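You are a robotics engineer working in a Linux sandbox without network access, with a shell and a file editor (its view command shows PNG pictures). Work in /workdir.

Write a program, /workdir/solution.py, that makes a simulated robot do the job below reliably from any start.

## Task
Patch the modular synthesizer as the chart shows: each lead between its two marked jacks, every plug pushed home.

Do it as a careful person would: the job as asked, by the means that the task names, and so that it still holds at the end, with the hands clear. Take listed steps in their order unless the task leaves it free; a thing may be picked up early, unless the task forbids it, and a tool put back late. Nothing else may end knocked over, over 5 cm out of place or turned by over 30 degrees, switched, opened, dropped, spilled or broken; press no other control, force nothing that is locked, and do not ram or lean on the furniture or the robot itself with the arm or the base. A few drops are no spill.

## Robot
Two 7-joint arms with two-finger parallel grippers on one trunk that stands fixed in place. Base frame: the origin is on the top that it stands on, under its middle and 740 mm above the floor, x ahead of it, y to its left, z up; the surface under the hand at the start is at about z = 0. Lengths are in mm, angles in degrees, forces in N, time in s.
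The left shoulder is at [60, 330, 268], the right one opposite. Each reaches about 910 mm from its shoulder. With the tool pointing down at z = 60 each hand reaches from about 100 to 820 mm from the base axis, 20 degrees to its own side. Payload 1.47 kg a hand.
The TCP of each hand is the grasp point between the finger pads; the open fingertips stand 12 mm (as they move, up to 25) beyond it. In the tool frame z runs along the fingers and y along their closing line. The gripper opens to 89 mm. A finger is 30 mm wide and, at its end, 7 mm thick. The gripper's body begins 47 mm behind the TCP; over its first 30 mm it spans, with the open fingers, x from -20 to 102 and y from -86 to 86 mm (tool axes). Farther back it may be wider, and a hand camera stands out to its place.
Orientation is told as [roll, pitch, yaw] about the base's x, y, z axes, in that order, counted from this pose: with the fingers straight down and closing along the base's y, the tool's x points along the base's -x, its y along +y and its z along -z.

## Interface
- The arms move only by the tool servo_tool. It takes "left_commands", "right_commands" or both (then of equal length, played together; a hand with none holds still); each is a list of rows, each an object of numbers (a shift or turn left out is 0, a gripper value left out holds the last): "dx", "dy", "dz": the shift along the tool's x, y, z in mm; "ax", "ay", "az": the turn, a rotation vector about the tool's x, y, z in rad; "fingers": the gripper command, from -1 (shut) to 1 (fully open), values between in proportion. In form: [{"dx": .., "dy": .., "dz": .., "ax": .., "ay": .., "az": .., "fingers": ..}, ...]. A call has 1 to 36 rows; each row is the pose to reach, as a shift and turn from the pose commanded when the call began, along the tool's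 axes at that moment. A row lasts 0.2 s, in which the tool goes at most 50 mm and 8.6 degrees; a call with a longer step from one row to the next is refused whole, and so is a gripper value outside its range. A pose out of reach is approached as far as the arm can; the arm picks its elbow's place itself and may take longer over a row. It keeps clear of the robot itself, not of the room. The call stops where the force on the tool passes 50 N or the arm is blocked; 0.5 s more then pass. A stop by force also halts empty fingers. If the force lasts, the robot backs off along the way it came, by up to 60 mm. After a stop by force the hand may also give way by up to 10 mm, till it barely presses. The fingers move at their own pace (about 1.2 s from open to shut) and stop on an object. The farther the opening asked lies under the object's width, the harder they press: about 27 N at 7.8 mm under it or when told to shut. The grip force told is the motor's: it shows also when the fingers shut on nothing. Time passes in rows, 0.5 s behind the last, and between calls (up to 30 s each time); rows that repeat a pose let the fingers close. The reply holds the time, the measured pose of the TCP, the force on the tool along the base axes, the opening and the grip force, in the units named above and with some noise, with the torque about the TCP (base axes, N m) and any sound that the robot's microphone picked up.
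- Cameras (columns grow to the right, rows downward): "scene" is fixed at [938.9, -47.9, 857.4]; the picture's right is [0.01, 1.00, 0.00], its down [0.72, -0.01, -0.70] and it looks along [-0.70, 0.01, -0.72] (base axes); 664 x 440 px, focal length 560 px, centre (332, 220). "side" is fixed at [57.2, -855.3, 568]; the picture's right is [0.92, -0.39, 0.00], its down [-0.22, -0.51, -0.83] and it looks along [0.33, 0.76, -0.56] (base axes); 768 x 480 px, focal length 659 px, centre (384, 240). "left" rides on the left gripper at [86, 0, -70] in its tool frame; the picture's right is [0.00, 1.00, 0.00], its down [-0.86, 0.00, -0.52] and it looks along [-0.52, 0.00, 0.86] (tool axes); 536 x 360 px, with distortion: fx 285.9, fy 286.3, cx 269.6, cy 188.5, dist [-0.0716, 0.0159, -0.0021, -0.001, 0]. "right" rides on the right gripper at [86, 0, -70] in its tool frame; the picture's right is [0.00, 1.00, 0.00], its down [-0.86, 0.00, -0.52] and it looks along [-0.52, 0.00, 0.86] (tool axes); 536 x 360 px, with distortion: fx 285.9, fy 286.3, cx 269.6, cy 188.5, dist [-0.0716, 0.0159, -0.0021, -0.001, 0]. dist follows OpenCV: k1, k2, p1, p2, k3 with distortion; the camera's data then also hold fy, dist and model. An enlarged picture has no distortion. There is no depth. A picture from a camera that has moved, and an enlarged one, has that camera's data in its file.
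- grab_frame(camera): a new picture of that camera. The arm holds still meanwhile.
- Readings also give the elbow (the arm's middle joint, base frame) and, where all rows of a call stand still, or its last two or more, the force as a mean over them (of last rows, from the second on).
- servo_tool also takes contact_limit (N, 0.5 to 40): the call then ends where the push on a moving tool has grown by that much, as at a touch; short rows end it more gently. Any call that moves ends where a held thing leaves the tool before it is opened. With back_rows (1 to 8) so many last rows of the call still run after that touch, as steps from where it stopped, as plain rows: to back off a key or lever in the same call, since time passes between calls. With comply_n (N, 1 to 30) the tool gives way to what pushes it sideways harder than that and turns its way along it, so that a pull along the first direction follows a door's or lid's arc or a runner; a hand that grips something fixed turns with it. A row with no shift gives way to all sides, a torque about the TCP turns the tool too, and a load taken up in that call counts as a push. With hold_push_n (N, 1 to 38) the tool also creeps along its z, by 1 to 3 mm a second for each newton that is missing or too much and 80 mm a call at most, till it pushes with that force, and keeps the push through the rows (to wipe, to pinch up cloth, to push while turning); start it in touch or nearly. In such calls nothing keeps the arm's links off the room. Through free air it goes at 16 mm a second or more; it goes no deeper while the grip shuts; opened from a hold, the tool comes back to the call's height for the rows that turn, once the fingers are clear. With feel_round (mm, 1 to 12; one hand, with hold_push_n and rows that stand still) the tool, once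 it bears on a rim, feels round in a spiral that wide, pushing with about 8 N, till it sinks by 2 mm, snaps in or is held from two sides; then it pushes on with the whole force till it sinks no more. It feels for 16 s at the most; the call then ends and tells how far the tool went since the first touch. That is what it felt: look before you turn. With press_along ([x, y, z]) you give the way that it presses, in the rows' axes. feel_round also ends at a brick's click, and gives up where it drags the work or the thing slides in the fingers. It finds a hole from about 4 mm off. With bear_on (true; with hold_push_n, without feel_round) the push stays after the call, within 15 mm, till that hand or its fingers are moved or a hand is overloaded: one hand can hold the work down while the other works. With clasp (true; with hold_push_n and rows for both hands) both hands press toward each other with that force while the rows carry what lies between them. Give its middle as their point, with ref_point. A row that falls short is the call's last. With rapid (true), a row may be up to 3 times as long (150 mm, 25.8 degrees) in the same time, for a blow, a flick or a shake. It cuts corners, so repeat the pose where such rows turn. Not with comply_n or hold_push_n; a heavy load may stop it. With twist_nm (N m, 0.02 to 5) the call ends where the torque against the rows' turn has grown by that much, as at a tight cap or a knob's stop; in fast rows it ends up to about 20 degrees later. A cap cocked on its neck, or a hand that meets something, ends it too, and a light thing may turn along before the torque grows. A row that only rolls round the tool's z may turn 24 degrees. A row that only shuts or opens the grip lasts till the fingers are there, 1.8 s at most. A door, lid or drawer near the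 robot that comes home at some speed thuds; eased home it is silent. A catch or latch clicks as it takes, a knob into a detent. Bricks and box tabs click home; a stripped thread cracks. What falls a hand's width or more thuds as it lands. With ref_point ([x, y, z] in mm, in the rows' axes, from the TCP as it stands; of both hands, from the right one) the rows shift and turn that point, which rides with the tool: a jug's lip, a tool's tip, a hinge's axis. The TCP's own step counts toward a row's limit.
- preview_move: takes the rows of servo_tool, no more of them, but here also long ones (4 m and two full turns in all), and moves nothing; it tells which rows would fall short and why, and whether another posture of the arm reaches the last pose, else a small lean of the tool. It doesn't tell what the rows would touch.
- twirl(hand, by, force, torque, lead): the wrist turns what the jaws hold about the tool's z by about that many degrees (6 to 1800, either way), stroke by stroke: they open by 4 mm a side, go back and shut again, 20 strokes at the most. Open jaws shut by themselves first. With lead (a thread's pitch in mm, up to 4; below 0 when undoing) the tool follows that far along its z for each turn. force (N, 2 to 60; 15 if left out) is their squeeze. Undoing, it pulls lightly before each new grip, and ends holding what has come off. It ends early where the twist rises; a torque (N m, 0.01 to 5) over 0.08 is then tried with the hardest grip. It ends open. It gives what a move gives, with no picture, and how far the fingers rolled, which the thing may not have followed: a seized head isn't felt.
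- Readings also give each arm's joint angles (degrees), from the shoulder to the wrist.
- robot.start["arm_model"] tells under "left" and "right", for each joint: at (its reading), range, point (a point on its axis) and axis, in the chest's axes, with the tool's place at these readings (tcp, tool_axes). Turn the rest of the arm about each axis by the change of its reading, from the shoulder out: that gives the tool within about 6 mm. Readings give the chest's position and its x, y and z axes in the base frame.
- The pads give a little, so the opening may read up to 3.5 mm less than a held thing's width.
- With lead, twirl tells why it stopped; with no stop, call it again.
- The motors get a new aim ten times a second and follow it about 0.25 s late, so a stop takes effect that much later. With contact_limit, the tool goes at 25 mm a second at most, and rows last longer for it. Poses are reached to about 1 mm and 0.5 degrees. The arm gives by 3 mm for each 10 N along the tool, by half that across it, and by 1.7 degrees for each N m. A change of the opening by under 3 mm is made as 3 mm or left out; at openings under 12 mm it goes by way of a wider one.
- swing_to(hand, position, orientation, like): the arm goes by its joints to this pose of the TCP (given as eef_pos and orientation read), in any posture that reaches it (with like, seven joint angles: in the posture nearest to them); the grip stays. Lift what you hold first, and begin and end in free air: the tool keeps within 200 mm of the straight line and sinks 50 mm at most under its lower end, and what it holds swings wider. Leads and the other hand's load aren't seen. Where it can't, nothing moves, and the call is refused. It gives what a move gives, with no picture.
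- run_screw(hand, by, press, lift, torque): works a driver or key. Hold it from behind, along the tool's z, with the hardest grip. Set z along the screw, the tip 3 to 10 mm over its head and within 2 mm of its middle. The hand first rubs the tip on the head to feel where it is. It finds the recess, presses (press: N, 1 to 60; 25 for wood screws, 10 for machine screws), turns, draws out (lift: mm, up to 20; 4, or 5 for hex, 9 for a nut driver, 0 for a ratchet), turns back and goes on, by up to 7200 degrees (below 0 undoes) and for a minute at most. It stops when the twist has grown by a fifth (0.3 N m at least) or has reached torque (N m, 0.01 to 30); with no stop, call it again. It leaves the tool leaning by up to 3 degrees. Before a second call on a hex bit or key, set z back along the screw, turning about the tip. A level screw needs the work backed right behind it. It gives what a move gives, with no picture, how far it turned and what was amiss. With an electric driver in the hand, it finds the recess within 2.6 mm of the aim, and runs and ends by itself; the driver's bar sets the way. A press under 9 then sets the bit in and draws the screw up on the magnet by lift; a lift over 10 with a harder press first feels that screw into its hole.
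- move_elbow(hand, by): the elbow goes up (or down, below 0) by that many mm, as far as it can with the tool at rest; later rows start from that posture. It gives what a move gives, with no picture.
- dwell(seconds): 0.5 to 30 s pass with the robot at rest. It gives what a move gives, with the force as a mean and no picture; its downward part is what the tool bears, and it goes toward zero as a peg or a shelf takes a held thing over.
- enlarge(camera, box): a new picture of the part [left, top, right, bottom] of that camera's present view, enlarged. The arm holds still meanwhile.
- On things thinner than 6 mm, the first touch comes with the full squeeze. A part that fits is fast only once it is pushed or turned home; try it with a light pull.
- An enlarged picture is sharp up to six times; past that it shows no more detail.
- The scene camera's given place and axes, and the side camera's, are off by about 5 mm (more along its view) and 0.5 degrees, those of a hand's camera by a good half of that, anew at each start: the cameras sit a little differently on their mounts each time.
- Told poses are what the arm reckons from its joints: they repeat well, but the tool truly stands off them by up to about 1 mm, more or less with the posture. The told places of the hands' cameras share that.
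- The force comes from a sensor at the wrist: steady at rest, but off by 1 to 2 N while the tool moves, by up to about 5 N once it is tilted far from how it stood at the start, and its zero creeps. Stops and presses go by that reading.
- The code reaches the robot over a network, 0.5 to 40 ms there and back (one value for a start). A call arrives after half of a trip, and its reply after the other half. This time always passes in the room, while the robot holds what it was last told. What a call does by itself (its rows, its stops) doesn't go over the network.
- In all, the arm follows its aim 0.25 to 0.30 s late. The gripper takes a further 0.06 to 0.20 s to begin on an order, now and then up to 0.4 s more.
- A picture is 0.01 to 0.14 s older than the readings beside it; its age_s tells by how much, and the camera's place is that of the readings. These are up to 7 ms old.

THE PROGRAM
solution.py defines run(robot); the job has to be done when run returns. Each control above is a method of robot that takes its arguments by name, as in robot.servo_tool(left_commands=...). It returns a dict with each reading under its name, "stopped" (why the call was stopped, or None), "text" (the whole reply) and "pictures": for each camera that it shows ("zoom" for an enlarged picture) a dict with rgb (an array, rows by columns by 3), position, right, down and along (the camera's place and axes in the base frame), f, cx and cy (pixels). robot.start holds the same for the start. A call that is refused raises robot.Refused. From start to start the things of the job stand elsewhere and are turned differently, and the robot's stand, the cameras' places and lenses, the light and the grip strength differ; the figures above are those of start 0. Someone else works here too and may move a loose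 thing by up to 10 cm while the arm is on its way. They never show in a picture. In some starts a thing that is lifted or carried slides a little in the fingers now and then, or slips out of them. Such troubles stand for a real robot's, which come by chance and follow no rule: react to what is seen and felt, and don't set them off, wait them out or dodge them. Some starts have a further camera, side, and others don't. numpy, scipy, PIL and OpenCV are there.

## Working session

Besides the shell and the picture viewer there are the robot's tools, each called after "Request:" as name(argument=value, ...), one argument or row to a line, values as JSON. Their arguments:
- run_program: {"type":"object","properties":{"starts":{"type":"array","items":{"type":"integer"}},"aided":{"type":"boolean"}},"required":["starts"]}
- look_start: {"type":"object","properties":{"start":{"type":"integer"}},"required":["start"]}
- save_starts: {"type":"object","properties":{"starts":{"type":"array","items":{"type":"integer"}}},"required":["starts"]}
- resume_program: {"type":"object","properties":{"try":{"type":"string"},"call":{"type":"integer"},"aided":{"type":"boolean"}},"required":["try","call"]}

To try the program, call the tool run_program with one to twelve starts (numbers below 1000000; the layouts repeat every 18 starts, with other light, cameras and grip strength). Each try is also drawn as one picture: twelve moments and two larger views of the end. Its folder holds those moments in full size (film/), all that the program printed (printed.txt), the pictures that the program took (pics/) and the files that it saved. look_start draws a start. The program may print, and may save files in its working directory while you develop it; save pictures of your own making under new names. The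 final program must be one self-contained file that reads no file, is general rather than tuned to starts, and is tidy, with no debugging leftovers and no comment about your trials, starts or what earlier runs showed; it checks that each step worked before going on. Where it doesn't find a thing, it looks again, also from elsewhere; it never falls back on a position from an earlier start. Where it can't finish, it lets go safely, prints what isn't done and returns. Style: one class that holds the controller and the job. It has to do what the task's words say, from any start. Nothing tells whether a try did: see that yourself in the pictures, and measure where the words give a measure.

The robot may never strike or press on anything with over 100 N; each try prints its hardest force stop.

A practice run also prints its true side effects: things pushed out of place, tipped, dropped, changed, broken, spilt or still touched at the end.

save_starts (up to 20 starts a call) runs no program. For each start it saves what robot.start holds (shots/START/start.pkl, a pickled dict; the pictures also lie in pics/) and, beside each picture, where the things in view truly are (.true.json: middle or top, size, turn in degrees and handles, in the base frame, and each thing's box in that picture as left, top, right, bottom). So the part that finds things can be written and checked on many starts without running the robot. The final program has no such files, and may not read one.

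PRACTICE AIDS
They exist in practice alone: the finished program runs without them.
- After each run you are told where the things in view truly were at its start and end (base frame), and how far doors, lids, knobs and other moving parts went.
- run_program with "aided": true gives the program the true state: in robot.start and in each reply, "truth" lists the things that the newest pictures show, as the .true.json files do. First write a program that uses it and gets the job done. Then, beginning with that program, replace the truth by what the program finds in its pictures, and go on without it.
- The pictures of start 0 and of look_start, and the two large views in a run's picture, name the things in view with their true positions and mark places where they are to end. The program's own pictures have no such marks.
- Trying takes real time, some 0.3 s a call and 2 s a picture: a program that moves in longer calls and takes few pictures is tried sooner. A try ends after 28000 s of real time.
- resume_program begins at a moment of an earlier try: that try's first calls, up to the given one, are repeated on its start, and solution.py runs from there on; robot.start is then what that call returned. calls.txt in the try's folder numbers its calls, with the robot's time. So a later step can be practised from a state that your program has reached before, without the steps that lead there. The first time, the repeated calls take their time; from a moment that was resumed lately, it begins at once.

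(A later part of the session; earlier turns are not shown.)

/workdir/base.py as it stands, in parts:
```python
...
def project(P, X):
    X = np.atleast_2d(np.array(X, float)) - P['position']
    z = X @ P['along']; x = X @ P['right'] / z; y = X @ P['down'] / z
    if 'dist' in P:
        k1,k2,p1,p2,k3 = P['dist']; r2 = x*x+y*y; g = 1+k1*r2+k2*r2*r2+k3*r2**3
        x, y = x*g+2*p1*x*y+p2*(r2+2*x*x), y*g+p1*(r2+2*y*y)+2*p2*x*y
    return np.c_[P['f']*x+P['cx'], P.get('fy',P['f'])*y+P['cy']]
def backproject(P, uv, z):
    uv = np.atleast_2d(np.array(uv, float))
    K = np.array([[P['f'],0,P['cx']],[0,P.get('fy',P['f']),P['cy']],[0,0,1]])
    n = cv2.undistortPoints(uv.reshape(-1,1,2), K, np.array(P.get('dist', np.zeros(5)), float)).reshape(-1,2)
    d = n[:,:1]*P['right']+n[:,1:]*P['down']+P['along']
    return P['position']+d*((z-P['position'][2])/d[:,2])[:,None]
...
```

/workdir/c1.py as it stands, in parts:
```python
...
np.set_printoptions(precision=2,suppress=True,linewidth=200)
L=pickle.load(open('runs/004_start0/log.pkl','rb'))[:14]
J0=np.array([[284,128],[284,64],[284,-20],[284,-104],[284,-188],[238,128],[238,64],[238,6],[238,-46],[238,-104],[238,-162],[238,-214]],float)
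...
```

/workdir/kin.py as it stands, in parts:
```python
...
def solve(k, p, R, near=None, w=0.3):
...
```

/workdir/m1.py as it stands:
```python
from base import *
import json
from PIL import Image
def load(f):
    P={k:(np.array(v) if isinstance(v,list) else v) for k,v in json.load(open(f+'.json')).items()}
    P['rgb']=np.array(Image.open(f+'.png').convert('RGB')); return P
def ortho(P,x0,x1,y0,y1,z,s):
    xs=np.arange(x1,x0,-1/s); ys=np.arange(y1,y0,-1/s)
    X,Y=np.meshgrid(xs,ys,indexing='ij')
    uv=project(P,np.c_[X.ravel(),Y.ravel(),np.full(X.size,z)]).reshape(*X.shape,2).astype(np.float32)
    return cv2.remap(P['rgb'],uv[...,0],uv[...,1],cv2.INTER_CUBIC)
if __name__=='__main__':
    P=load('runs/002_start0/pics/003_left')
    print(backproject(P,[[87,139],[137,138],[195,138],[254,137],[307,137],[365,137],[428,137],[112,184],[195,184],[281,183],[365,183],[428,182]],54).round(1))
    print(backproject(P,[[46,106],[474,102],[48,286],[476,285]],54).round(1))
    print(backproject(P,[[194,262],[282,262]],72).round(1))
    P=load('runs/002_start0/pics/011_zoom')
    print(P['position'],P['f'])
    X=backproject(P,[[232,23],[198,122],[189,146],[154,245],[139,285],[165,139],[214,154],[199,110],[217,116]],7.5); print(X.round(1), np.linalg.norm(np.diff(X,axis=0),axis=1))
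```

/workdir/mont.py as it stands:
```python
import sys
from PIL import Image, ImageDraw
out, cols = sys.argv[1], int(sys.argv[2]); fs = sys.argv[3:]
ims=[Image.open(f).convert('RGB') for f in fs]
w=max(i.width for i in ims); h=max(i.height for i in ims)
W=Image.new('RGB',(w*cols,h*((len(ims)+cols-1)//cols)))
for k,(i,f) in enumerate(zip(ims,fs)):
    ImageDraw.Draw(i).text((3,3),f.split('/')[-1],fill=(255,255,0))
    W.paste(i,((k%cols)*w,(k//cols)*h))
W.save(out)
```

View /workdir/v/a.png

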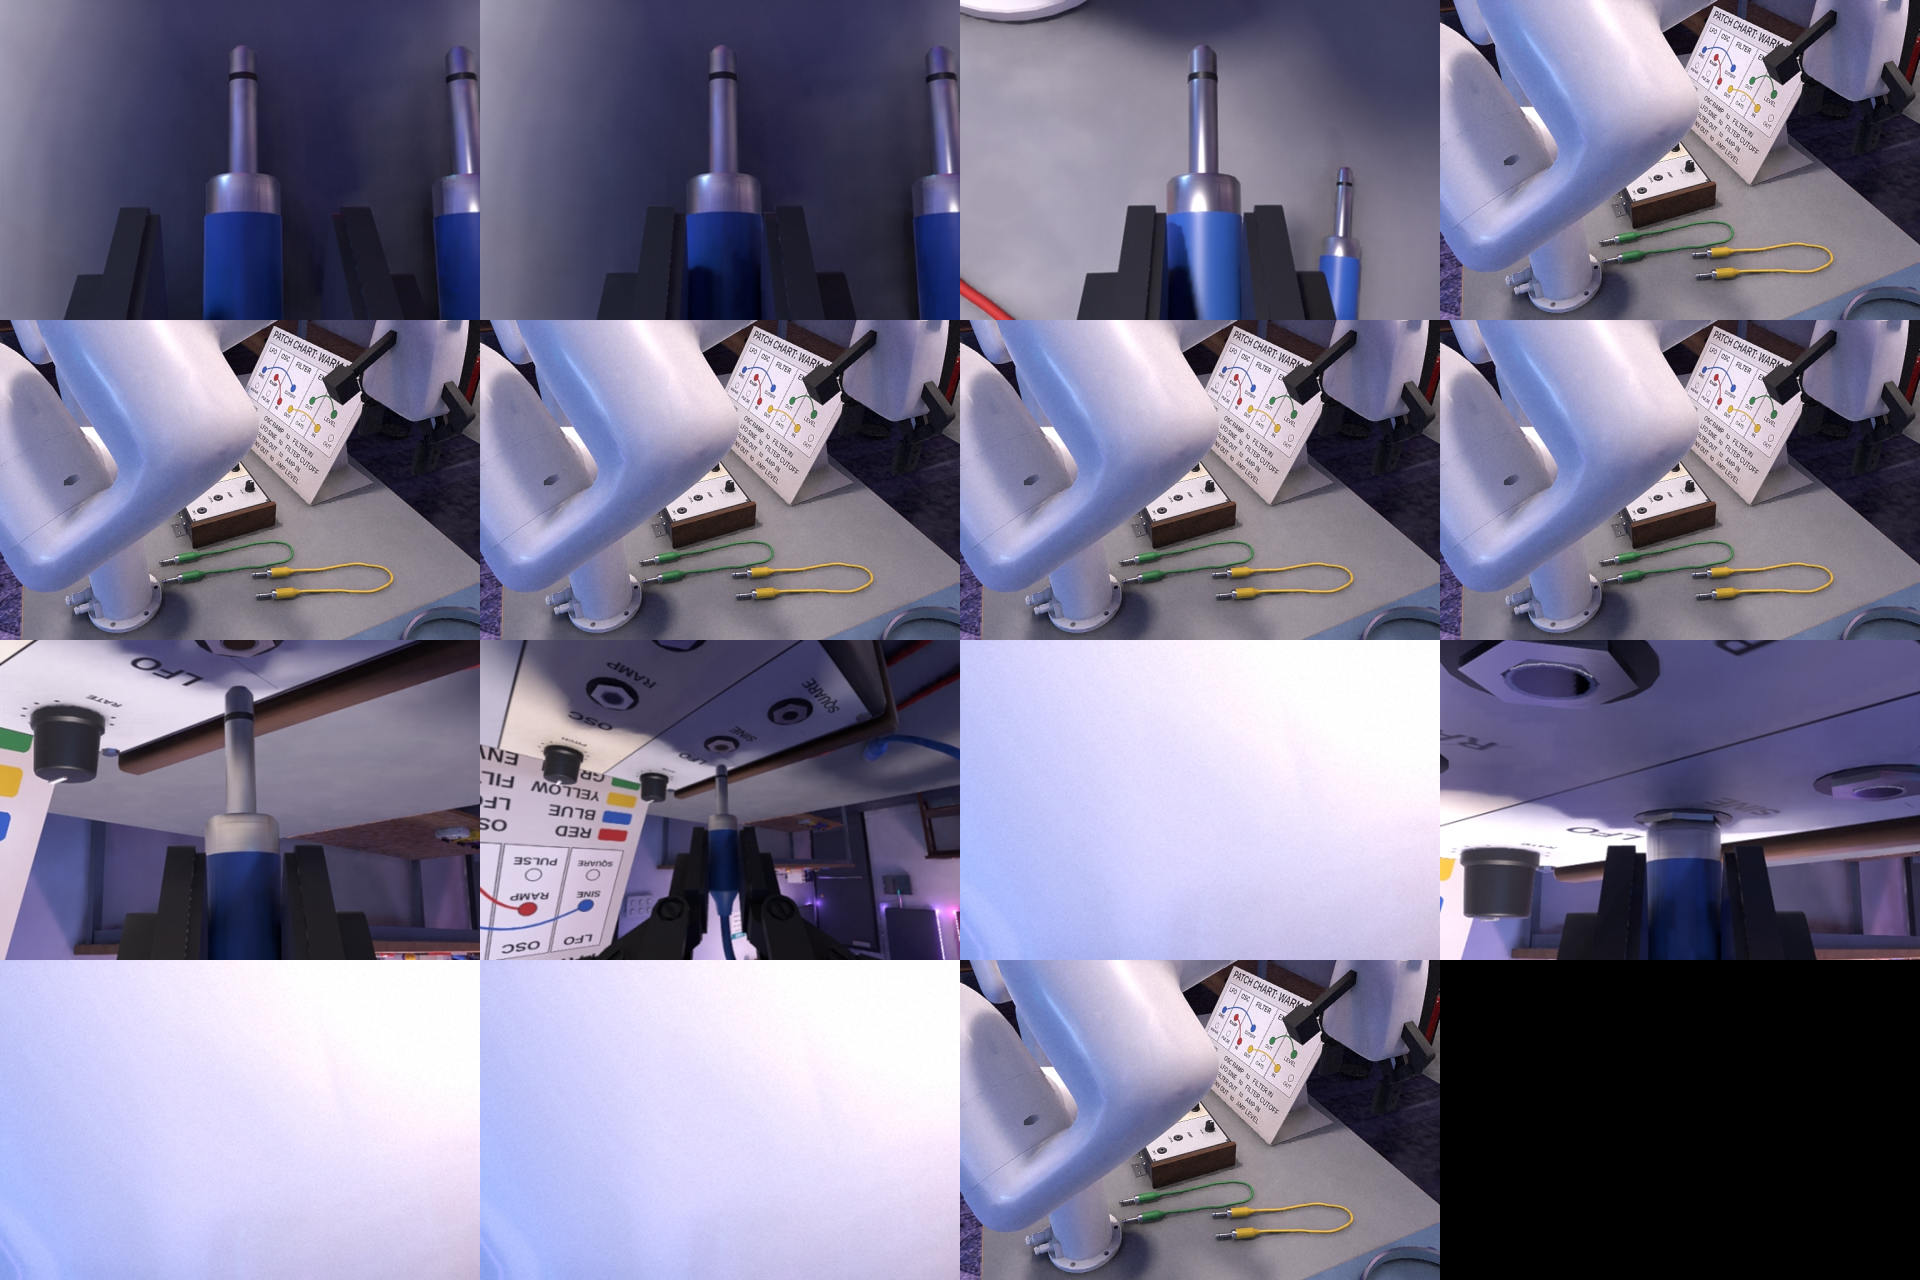

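View /workdir/v/b.png

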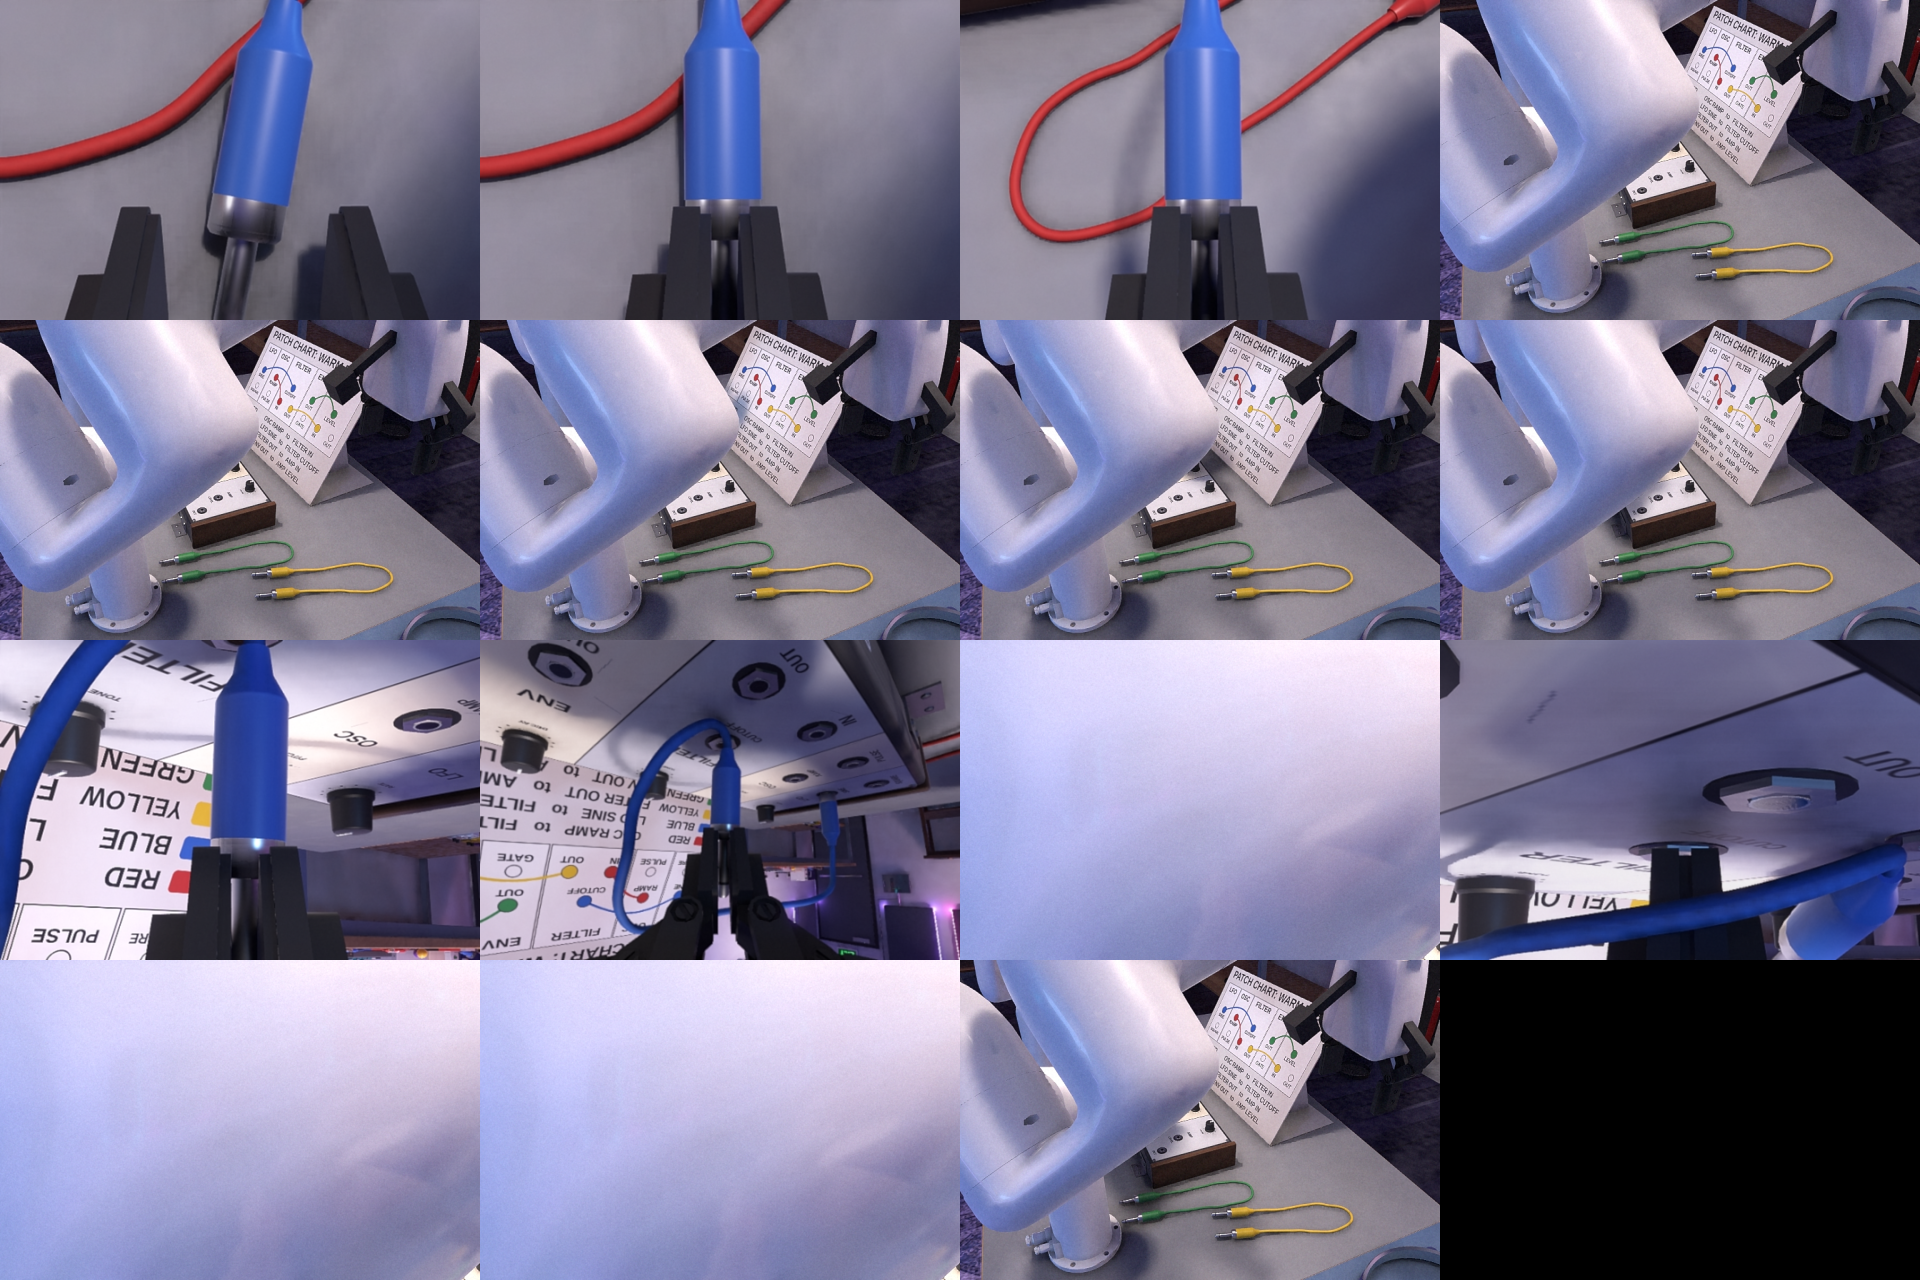

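```bash
cd /workdir; ls runs/005_start0/film; python3 mont.py v/a.png 3 $(ls runs/005_start0/film/*.png | sed -n '3p;4p;6p;7p;9p;12p')
```

```text
00_0s.png
01_10s.png
02_22s.png
03_28s.png
04_34s.png
05_44s.png
06_50s.png
07_61s.png
08_67s.png
09_73s.png
10_80s.png
11_80s.png
```

View /workdir/v/a.png

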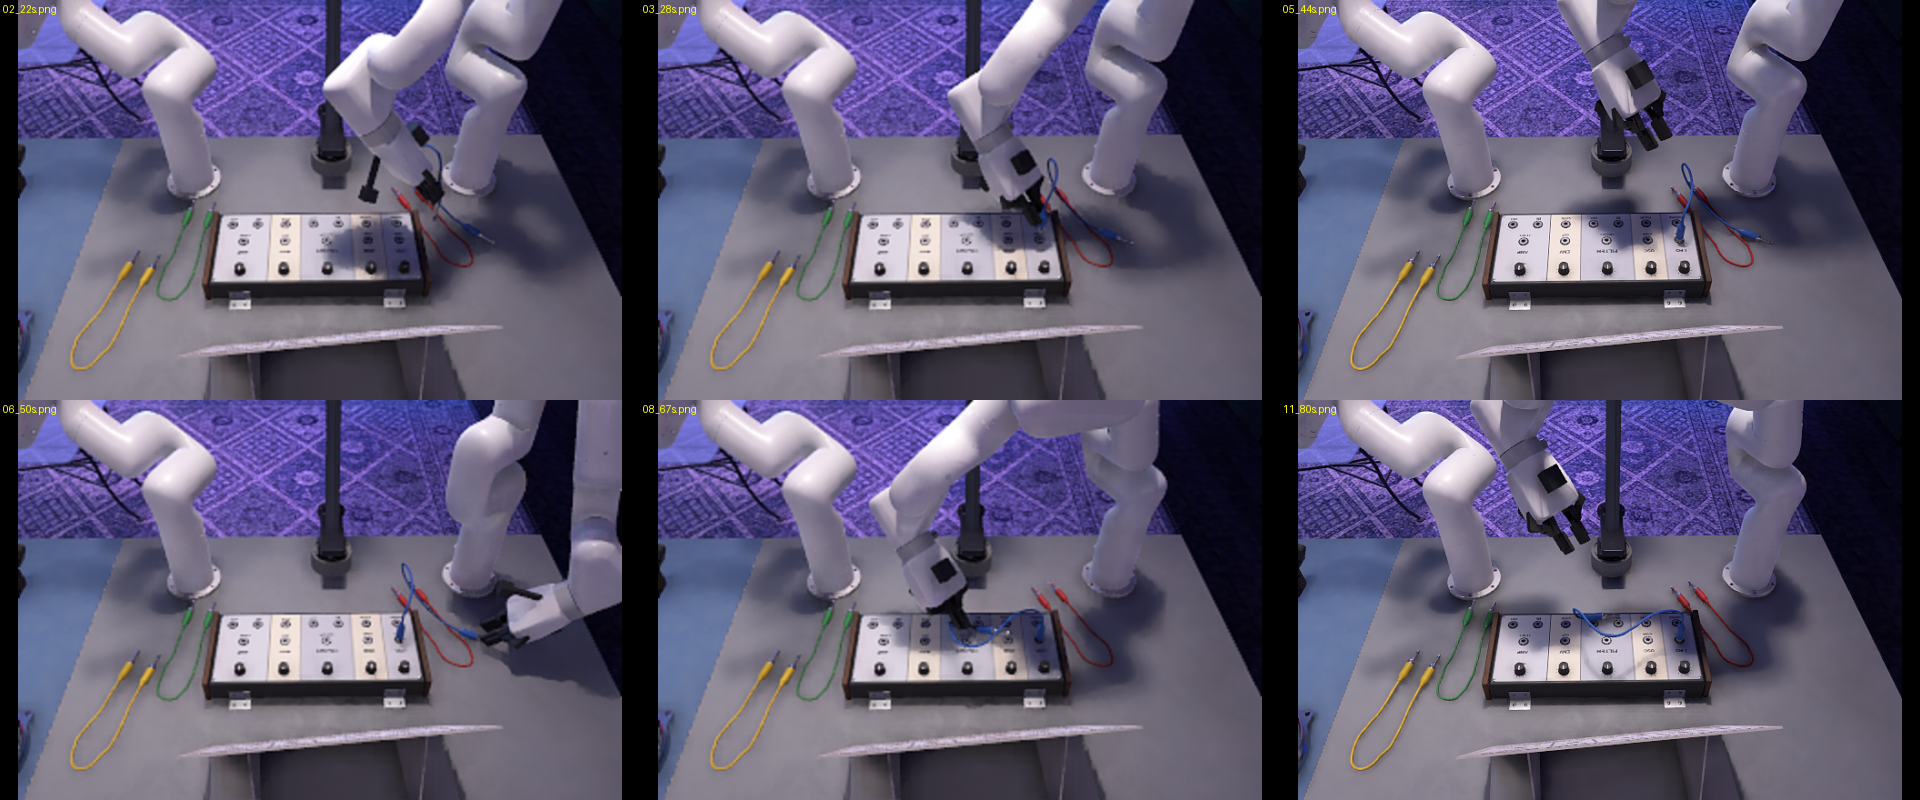

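```bash
cd /workdir; cat > p1.py <<'EOF'
from base import *
L=pickle.load(open('runs/005_start0/log.pkl','rb'))
def corr(P,e):
    R=P[P['cam']+'_pose'][1]; Q=dict(P); D=Rot.from_rotvec(R@np.radians(e[3:])).as_matrix()
    Q['position']=P['position']+R@e[:3]
    for k in('right','down','along'): Q[k]=D@P[k]
    return Q
e=np.array([0.18,-2.09,-4.4,-0.5,-0.39,-0.1])
ims=[]
for i in (0,15):
    P=corr(L[i],e); print(P['f'],P['position'])
    c=np.array([250,351,7.5]) if i==0 else np.array([249,306,9.])
    a=np.radians(160 if i==0 else 75); u=-np.array([np.cos(a),np.sin(a),0]); v=np.cross([0,0,1],u)
    s=12; A,B=np.meshgrid(np.arange(-45,55,1/s),np.arange(-14,14,1/s))
    X=c+A[...,None]*u+B[...,None]*v
    uv=project(P,X.reshape(-1,3)).reshape(*A.shape,2).astype(np.float32)
    im=cv2.remap(P['rgb'],uv[...,0],uv[...,1],cv2.INTER_CUBIC); im=(255*(im/255.)**0.6).astype(np.uint8)
    for t in range(-45,55,5):
        cv2.line(im,((t+45)*s,0),((t+45)*s,40),(255,255,0)); cv2.putText(im,str(t),((t+45)*s+2,12),0,0.4,(0,255,0))
    ims.append(im)
cv2.imwrite('v/a.png',np.vstack(ims)[...,::-1])
EOF
python3 p1.py
cat > p2.py <<'EOF'
from base import *
from scipy.ndimage import median_filter
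def scores(rgb):
    l=np.log(cv2.GaussianBlur(rgb.astype(np.float32),(0,0),0.7)+8); r,g,b=l[...,0],l[...,1],l[...,2]
    return r-g,b-g
W=np.full((900,900,3),255,np.uint8)
import json
rng=np.random.default_rng(0)
def px(u,v): return int(450+u*220),int(450-v*220)
for i in range(18):
    st=pickle.load(open(f'shots/{i}/start.pkl','rb'))
    for cam in('left','right'):
        P=st['pictures'][cam]; u,v=scores(P['rgb'])
        m=P['rgb'].max(2)>30
        k=np.flatnonzero((m&((np.hypot(u,v)>0.4)|(rng.random(u.shape)<0.05))).ravel()); k=rng.choice(k,min(len(k),5000),replace=False)
        for j in k:
            x,y=px(u.ravel()[j],v.ravel()[j])
            if 0<=x<900 and 0<=y<900: W[y,x]=P['rgb'].reshape(-1,3)[j]
for t in np.arange(-2,2.1,.5):
    cv2.line(W,px(t,-2),px(t,2),(220,220,220)); cv2.line(W,px(-2,t),px(2,t),(220,220,220))
    cv2.putText(W,str(t),px(t,-1.95),0,0.4,(0,0,0)); cv2.putText(W,str(t),px(-2,t),0,0.4,(0,0,0))
cv2.imwrite('v/b.png',W[...,::-1])
EOF
python3 p2.py
```

```text
724.2 [267.89970688 342.32849892 141.64374973]
724.2 [254.60028586 325.4317636  141.45410302]
```

View /workdir/v/a.png

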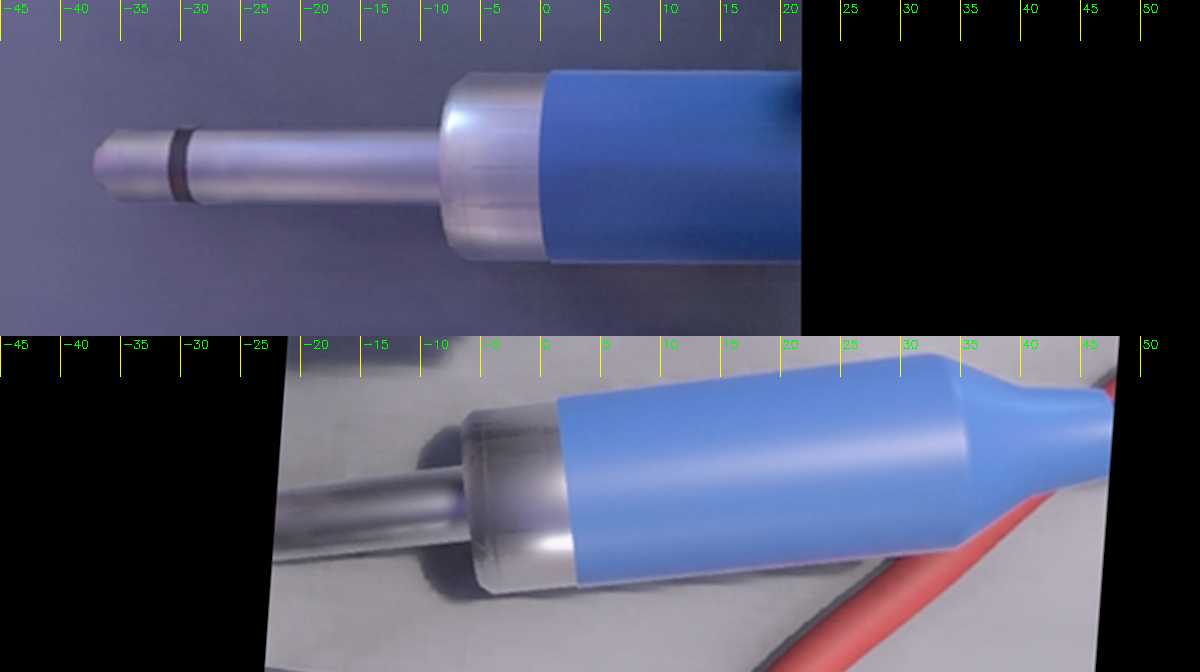

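View /workdir/v/b.png

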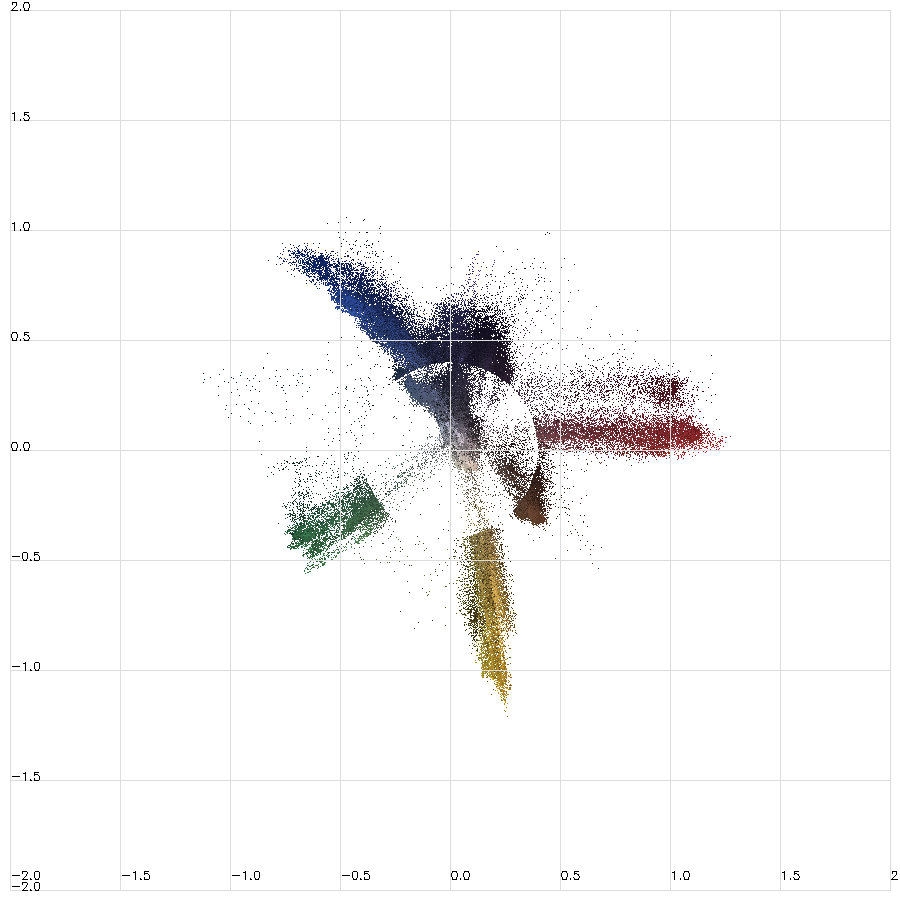

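```bash
cd /workdir; cat > p3.py <<'EOF'
from m1 import *
from scipy.optimize import least_squares
np.set_printoptions(precision=1,suppress=True,linewidth=200)
L=pickle.load(open('runs/004_start0/log.pkl','rb'))
E={'left':np.array([0.18,-2.09,-4.4,-0.5,-0.39,-0.1]),'right':np.array([2.46,-0.15,-4.35,-0.05,0.06,-0.38])}
def corr(P,e):
    R=np.c_[P['right'],P['down'],P['along']]@np.array([[0,1,0],[-0.856,0,-0.517],[-0.517,0,0.856]]); Q=dict(P); D=Rot.from_rotvec(R@np.radians(e[3:])).as_matrix()
    Q['position']=P['position']+R@e[:3]
    for k in('right','down','along'): Q[k]=D@P[k]
    return Q
def grid(im,x0,x1,y0,y1,s,st=20):
    im=(255*(im/255.)**0.6).astype(np.uint8)
    for x in range(x0,x1,st):
        cv2.putText(im,str(x),(0,int((x1-x)*s)+3),0,0.33,(0,255,0))
        for y in range(y0,y1,st): cv2.circle(im,(int((y1-y)*s),int((x1-x)*s)),1,(255,255,0),-1)
    for y in range(y0,y1,st): cv2.putText(im,str(y),(int((y1-y)*s)-10,10),0,0.3,(0,255,0))
    return im
P=corr(L[0],E['left']); a=grid(ortho(P,180,420,-280,200,54,2),180,420,-280,200,2)
# chart: triangulate coloured marks
views=[corr(load('runs/003_start0/pics/004_right'),E['right']),corr(load('shots/0/pics/000_left'),E['left']),corr(load('shots/0/pics/000_right'),E['right']),load('shots/0/pics/000_side')]
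def blobs(P):
    l=np.log(P['rgb']+8.); u=l[...,0]-l[...,1]; v=l[...,2]-l[...,1]; out={}
    for n,m in dict(r=u>0.6,b=(v-u>0.8)&(u<-0.2),y=v<-0.5,g=(u<-0.35)&(v<0)).items():
        m=cv2.morphologyEx(m.astype(np.uint8),cv2.MORPH_OPEN,np.ones((5,5),np.uint8))
        out[n]=cv2.connectedComponentsWithStats(m)[3][1:]
    return out
for V in views: print({k:v.round(0).tolist() for k,v in blobs(V).items()})
cv2.imwrite('v/a.png',a[...,::-1])
pickle.dump(views,open('v/cv.pkl','wb'))
EOF
python3 p3.py
```

```text
{'r': [[422.0, 50.0], [431.0, 60.0], [197.0, 159.0]], 'b': [[361.0, 116.0], [178.0, 183.0]], 'y': [[104.0, 127.0], [174.0, 151.0], [501.0, 302.0]], 'g': [[71.0, 158.0], [134.0, 172.0], [314.0, 335.0]]}
{'r': [[301.0, 210.0], [198.0, 259.0], [244.0, 295.0]], 'b': [[461.0, 12.0], [496.0, 22.0], [299.0, 194.0], [299.0, 291.0], [174.0, 298.0]], 'y': [[297.0, 179.0], [73.0, 265.0]], 'g': [[296.0, 165.0], [45.0, 302.0]]}
{'r': [[485.0, 247.0]], 'b': [[478.0, 286.0], [152.0, 358.0]], 'y': [[109.0, 40.0], [149.0, 51.0], [445.0, 250.0], [353.0, 257.0]], 'g': [[533.0, 156.0], [338.0, 297.0]]}
{'r': [[764.0, 58.0], [754.0, 100.0], [442.0, 86.0], [447.0, 122.0], [394.0, 123.0]], 'b': [[388.0, 134.0]], 'y': [[465.0, 133.0], [507.0, 162.0], [450.0, 377.0], [459.0, 409.0]], 'g': [[499.0, 121.0], [534.0, 141.0], [378.0, 157.0], [302.0, 355.0], [308.0, 383.0]]}
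```

View /workdir/v/a.png

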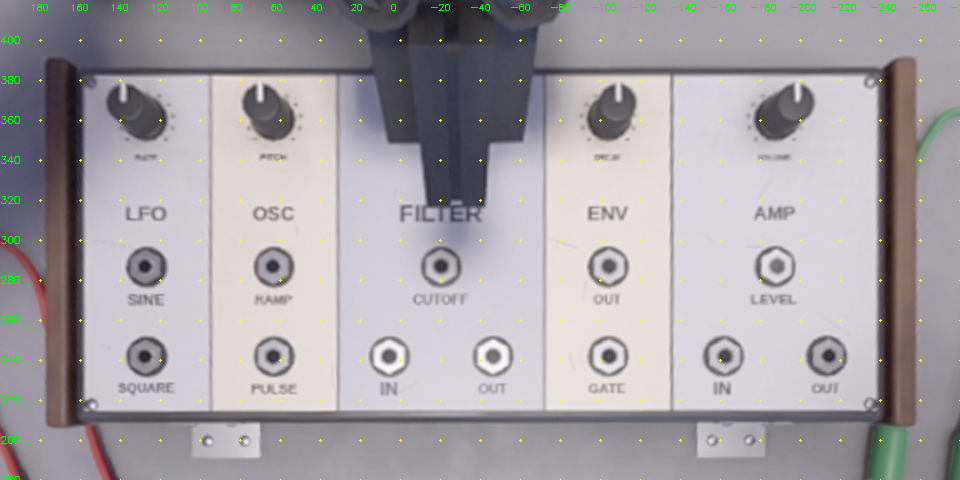

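```bash
cd /workdir; cat > p4.py <<'EOF'
from m1 import *
np.set_printoptions(precision=1,suppress=True,linewidth=200)
V=pickle.load(open('v/cv.pkl','rb'))
obs={'IN':[(0,197,159),(1,198,259),(2,485,247)],'CUT':[(0,178,183),(1,174,298),(2,478,286)],'AIN':[(0,104,127),(1,73,265),(2,353,257)],'FOUT':[(0,174,151),(2,445,250)],'LEVEL':[(0,71,158),(1,45,302),(2,338,297)],'RAMP':[(1,244,295),(3,442,86)],'gs':[(1,296,165),(3,378,157)],'rs':[(1,301,210),(3,394,123)]}
X={}
for k,o in obs.items():
    A=np.zeros((3,3));b=np.zeros(3)
    for i,u,v in o:
        d=backproject(V[i],[[u,v]],0)[0]-V[i]['position']; d/=np.linalg.norm(d); M=np.eye(3)-np.outer(d,d); A+=M;b+=M@V[i]['position']
    X[k]=np.linalg.solve(A,b); print(k,X[k])
Y=np.array([X[k] for k in ('IN','CUT','AIN','FOUT','LEVEL','gs','rs')]); c=Y.mean(0); n=np.linalg.svd(Y-c)[2][2]; n*=np.sign(n[2]); print('n',n*100,np.degrees(np.arcsin(n[2])), (Y-c)@n)
u=np.cross([0,0,1],n); u/=np.linalg.norm(u); v=np.cross(n,u); print(u*100,v*100)
o=np.array([571,-15,133.]); o=o-n*((o-c)@n); print(o)
ims=[]
for P in V[:2]:
    s=2; A,B=np.meshgrid(np.arange(-240,240,1/s),np.arange(180,-200,-1/s))
    uv=project(P,(o+A[...,None]*u+B[...,None]*v).reshape(-1,3)).reshape(*A.shape,2).astype(np.float32)
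    im=cv2.remap(P['rgb'],uv[...,0],uv[...,1],cv2.INTER_CUBIC)
    for a in range(-240,240,20):
        cv2.putText(im,str(a),((a+240)*s-10,10),0,0.33,(0,255,0))
        for b in range(-200,180,20): cv2.circle(im,((a+240)*s,(180-b)*s),1,(255,0,255),-1); cv2.putText(im,str(b),(0,(180-b)*s+3),0,0.33,(0,255,0))
    ims.append(im)
cv2.imwrite('v/a.png',np.hstack(ims)[...,::-1])
EOF
python3 p4.py
```

```text
IN [543.3  28.5 129.3]
CUT [567.7   4.7 169.2]
AIN [ 557.4 -136.   129.5]
FOUT [549.7 -20.4 127.6]
LEVEL [ 582.3 -159.3  168.7]
RAMP [563.9  86.5 166.1]
gs [472.7 154.1  19.1]
rs [506.7 157.4  79.4]
n [-87.3  -7.3  48.2] 28.84751859945098 [ 1.   0.6  0.8 -1.9 -0.4  0.3 -0.5]
[  8.3 -99.7   0. ] [48.1  4.  87.6]
[555.1 -16.3 141.8]
```

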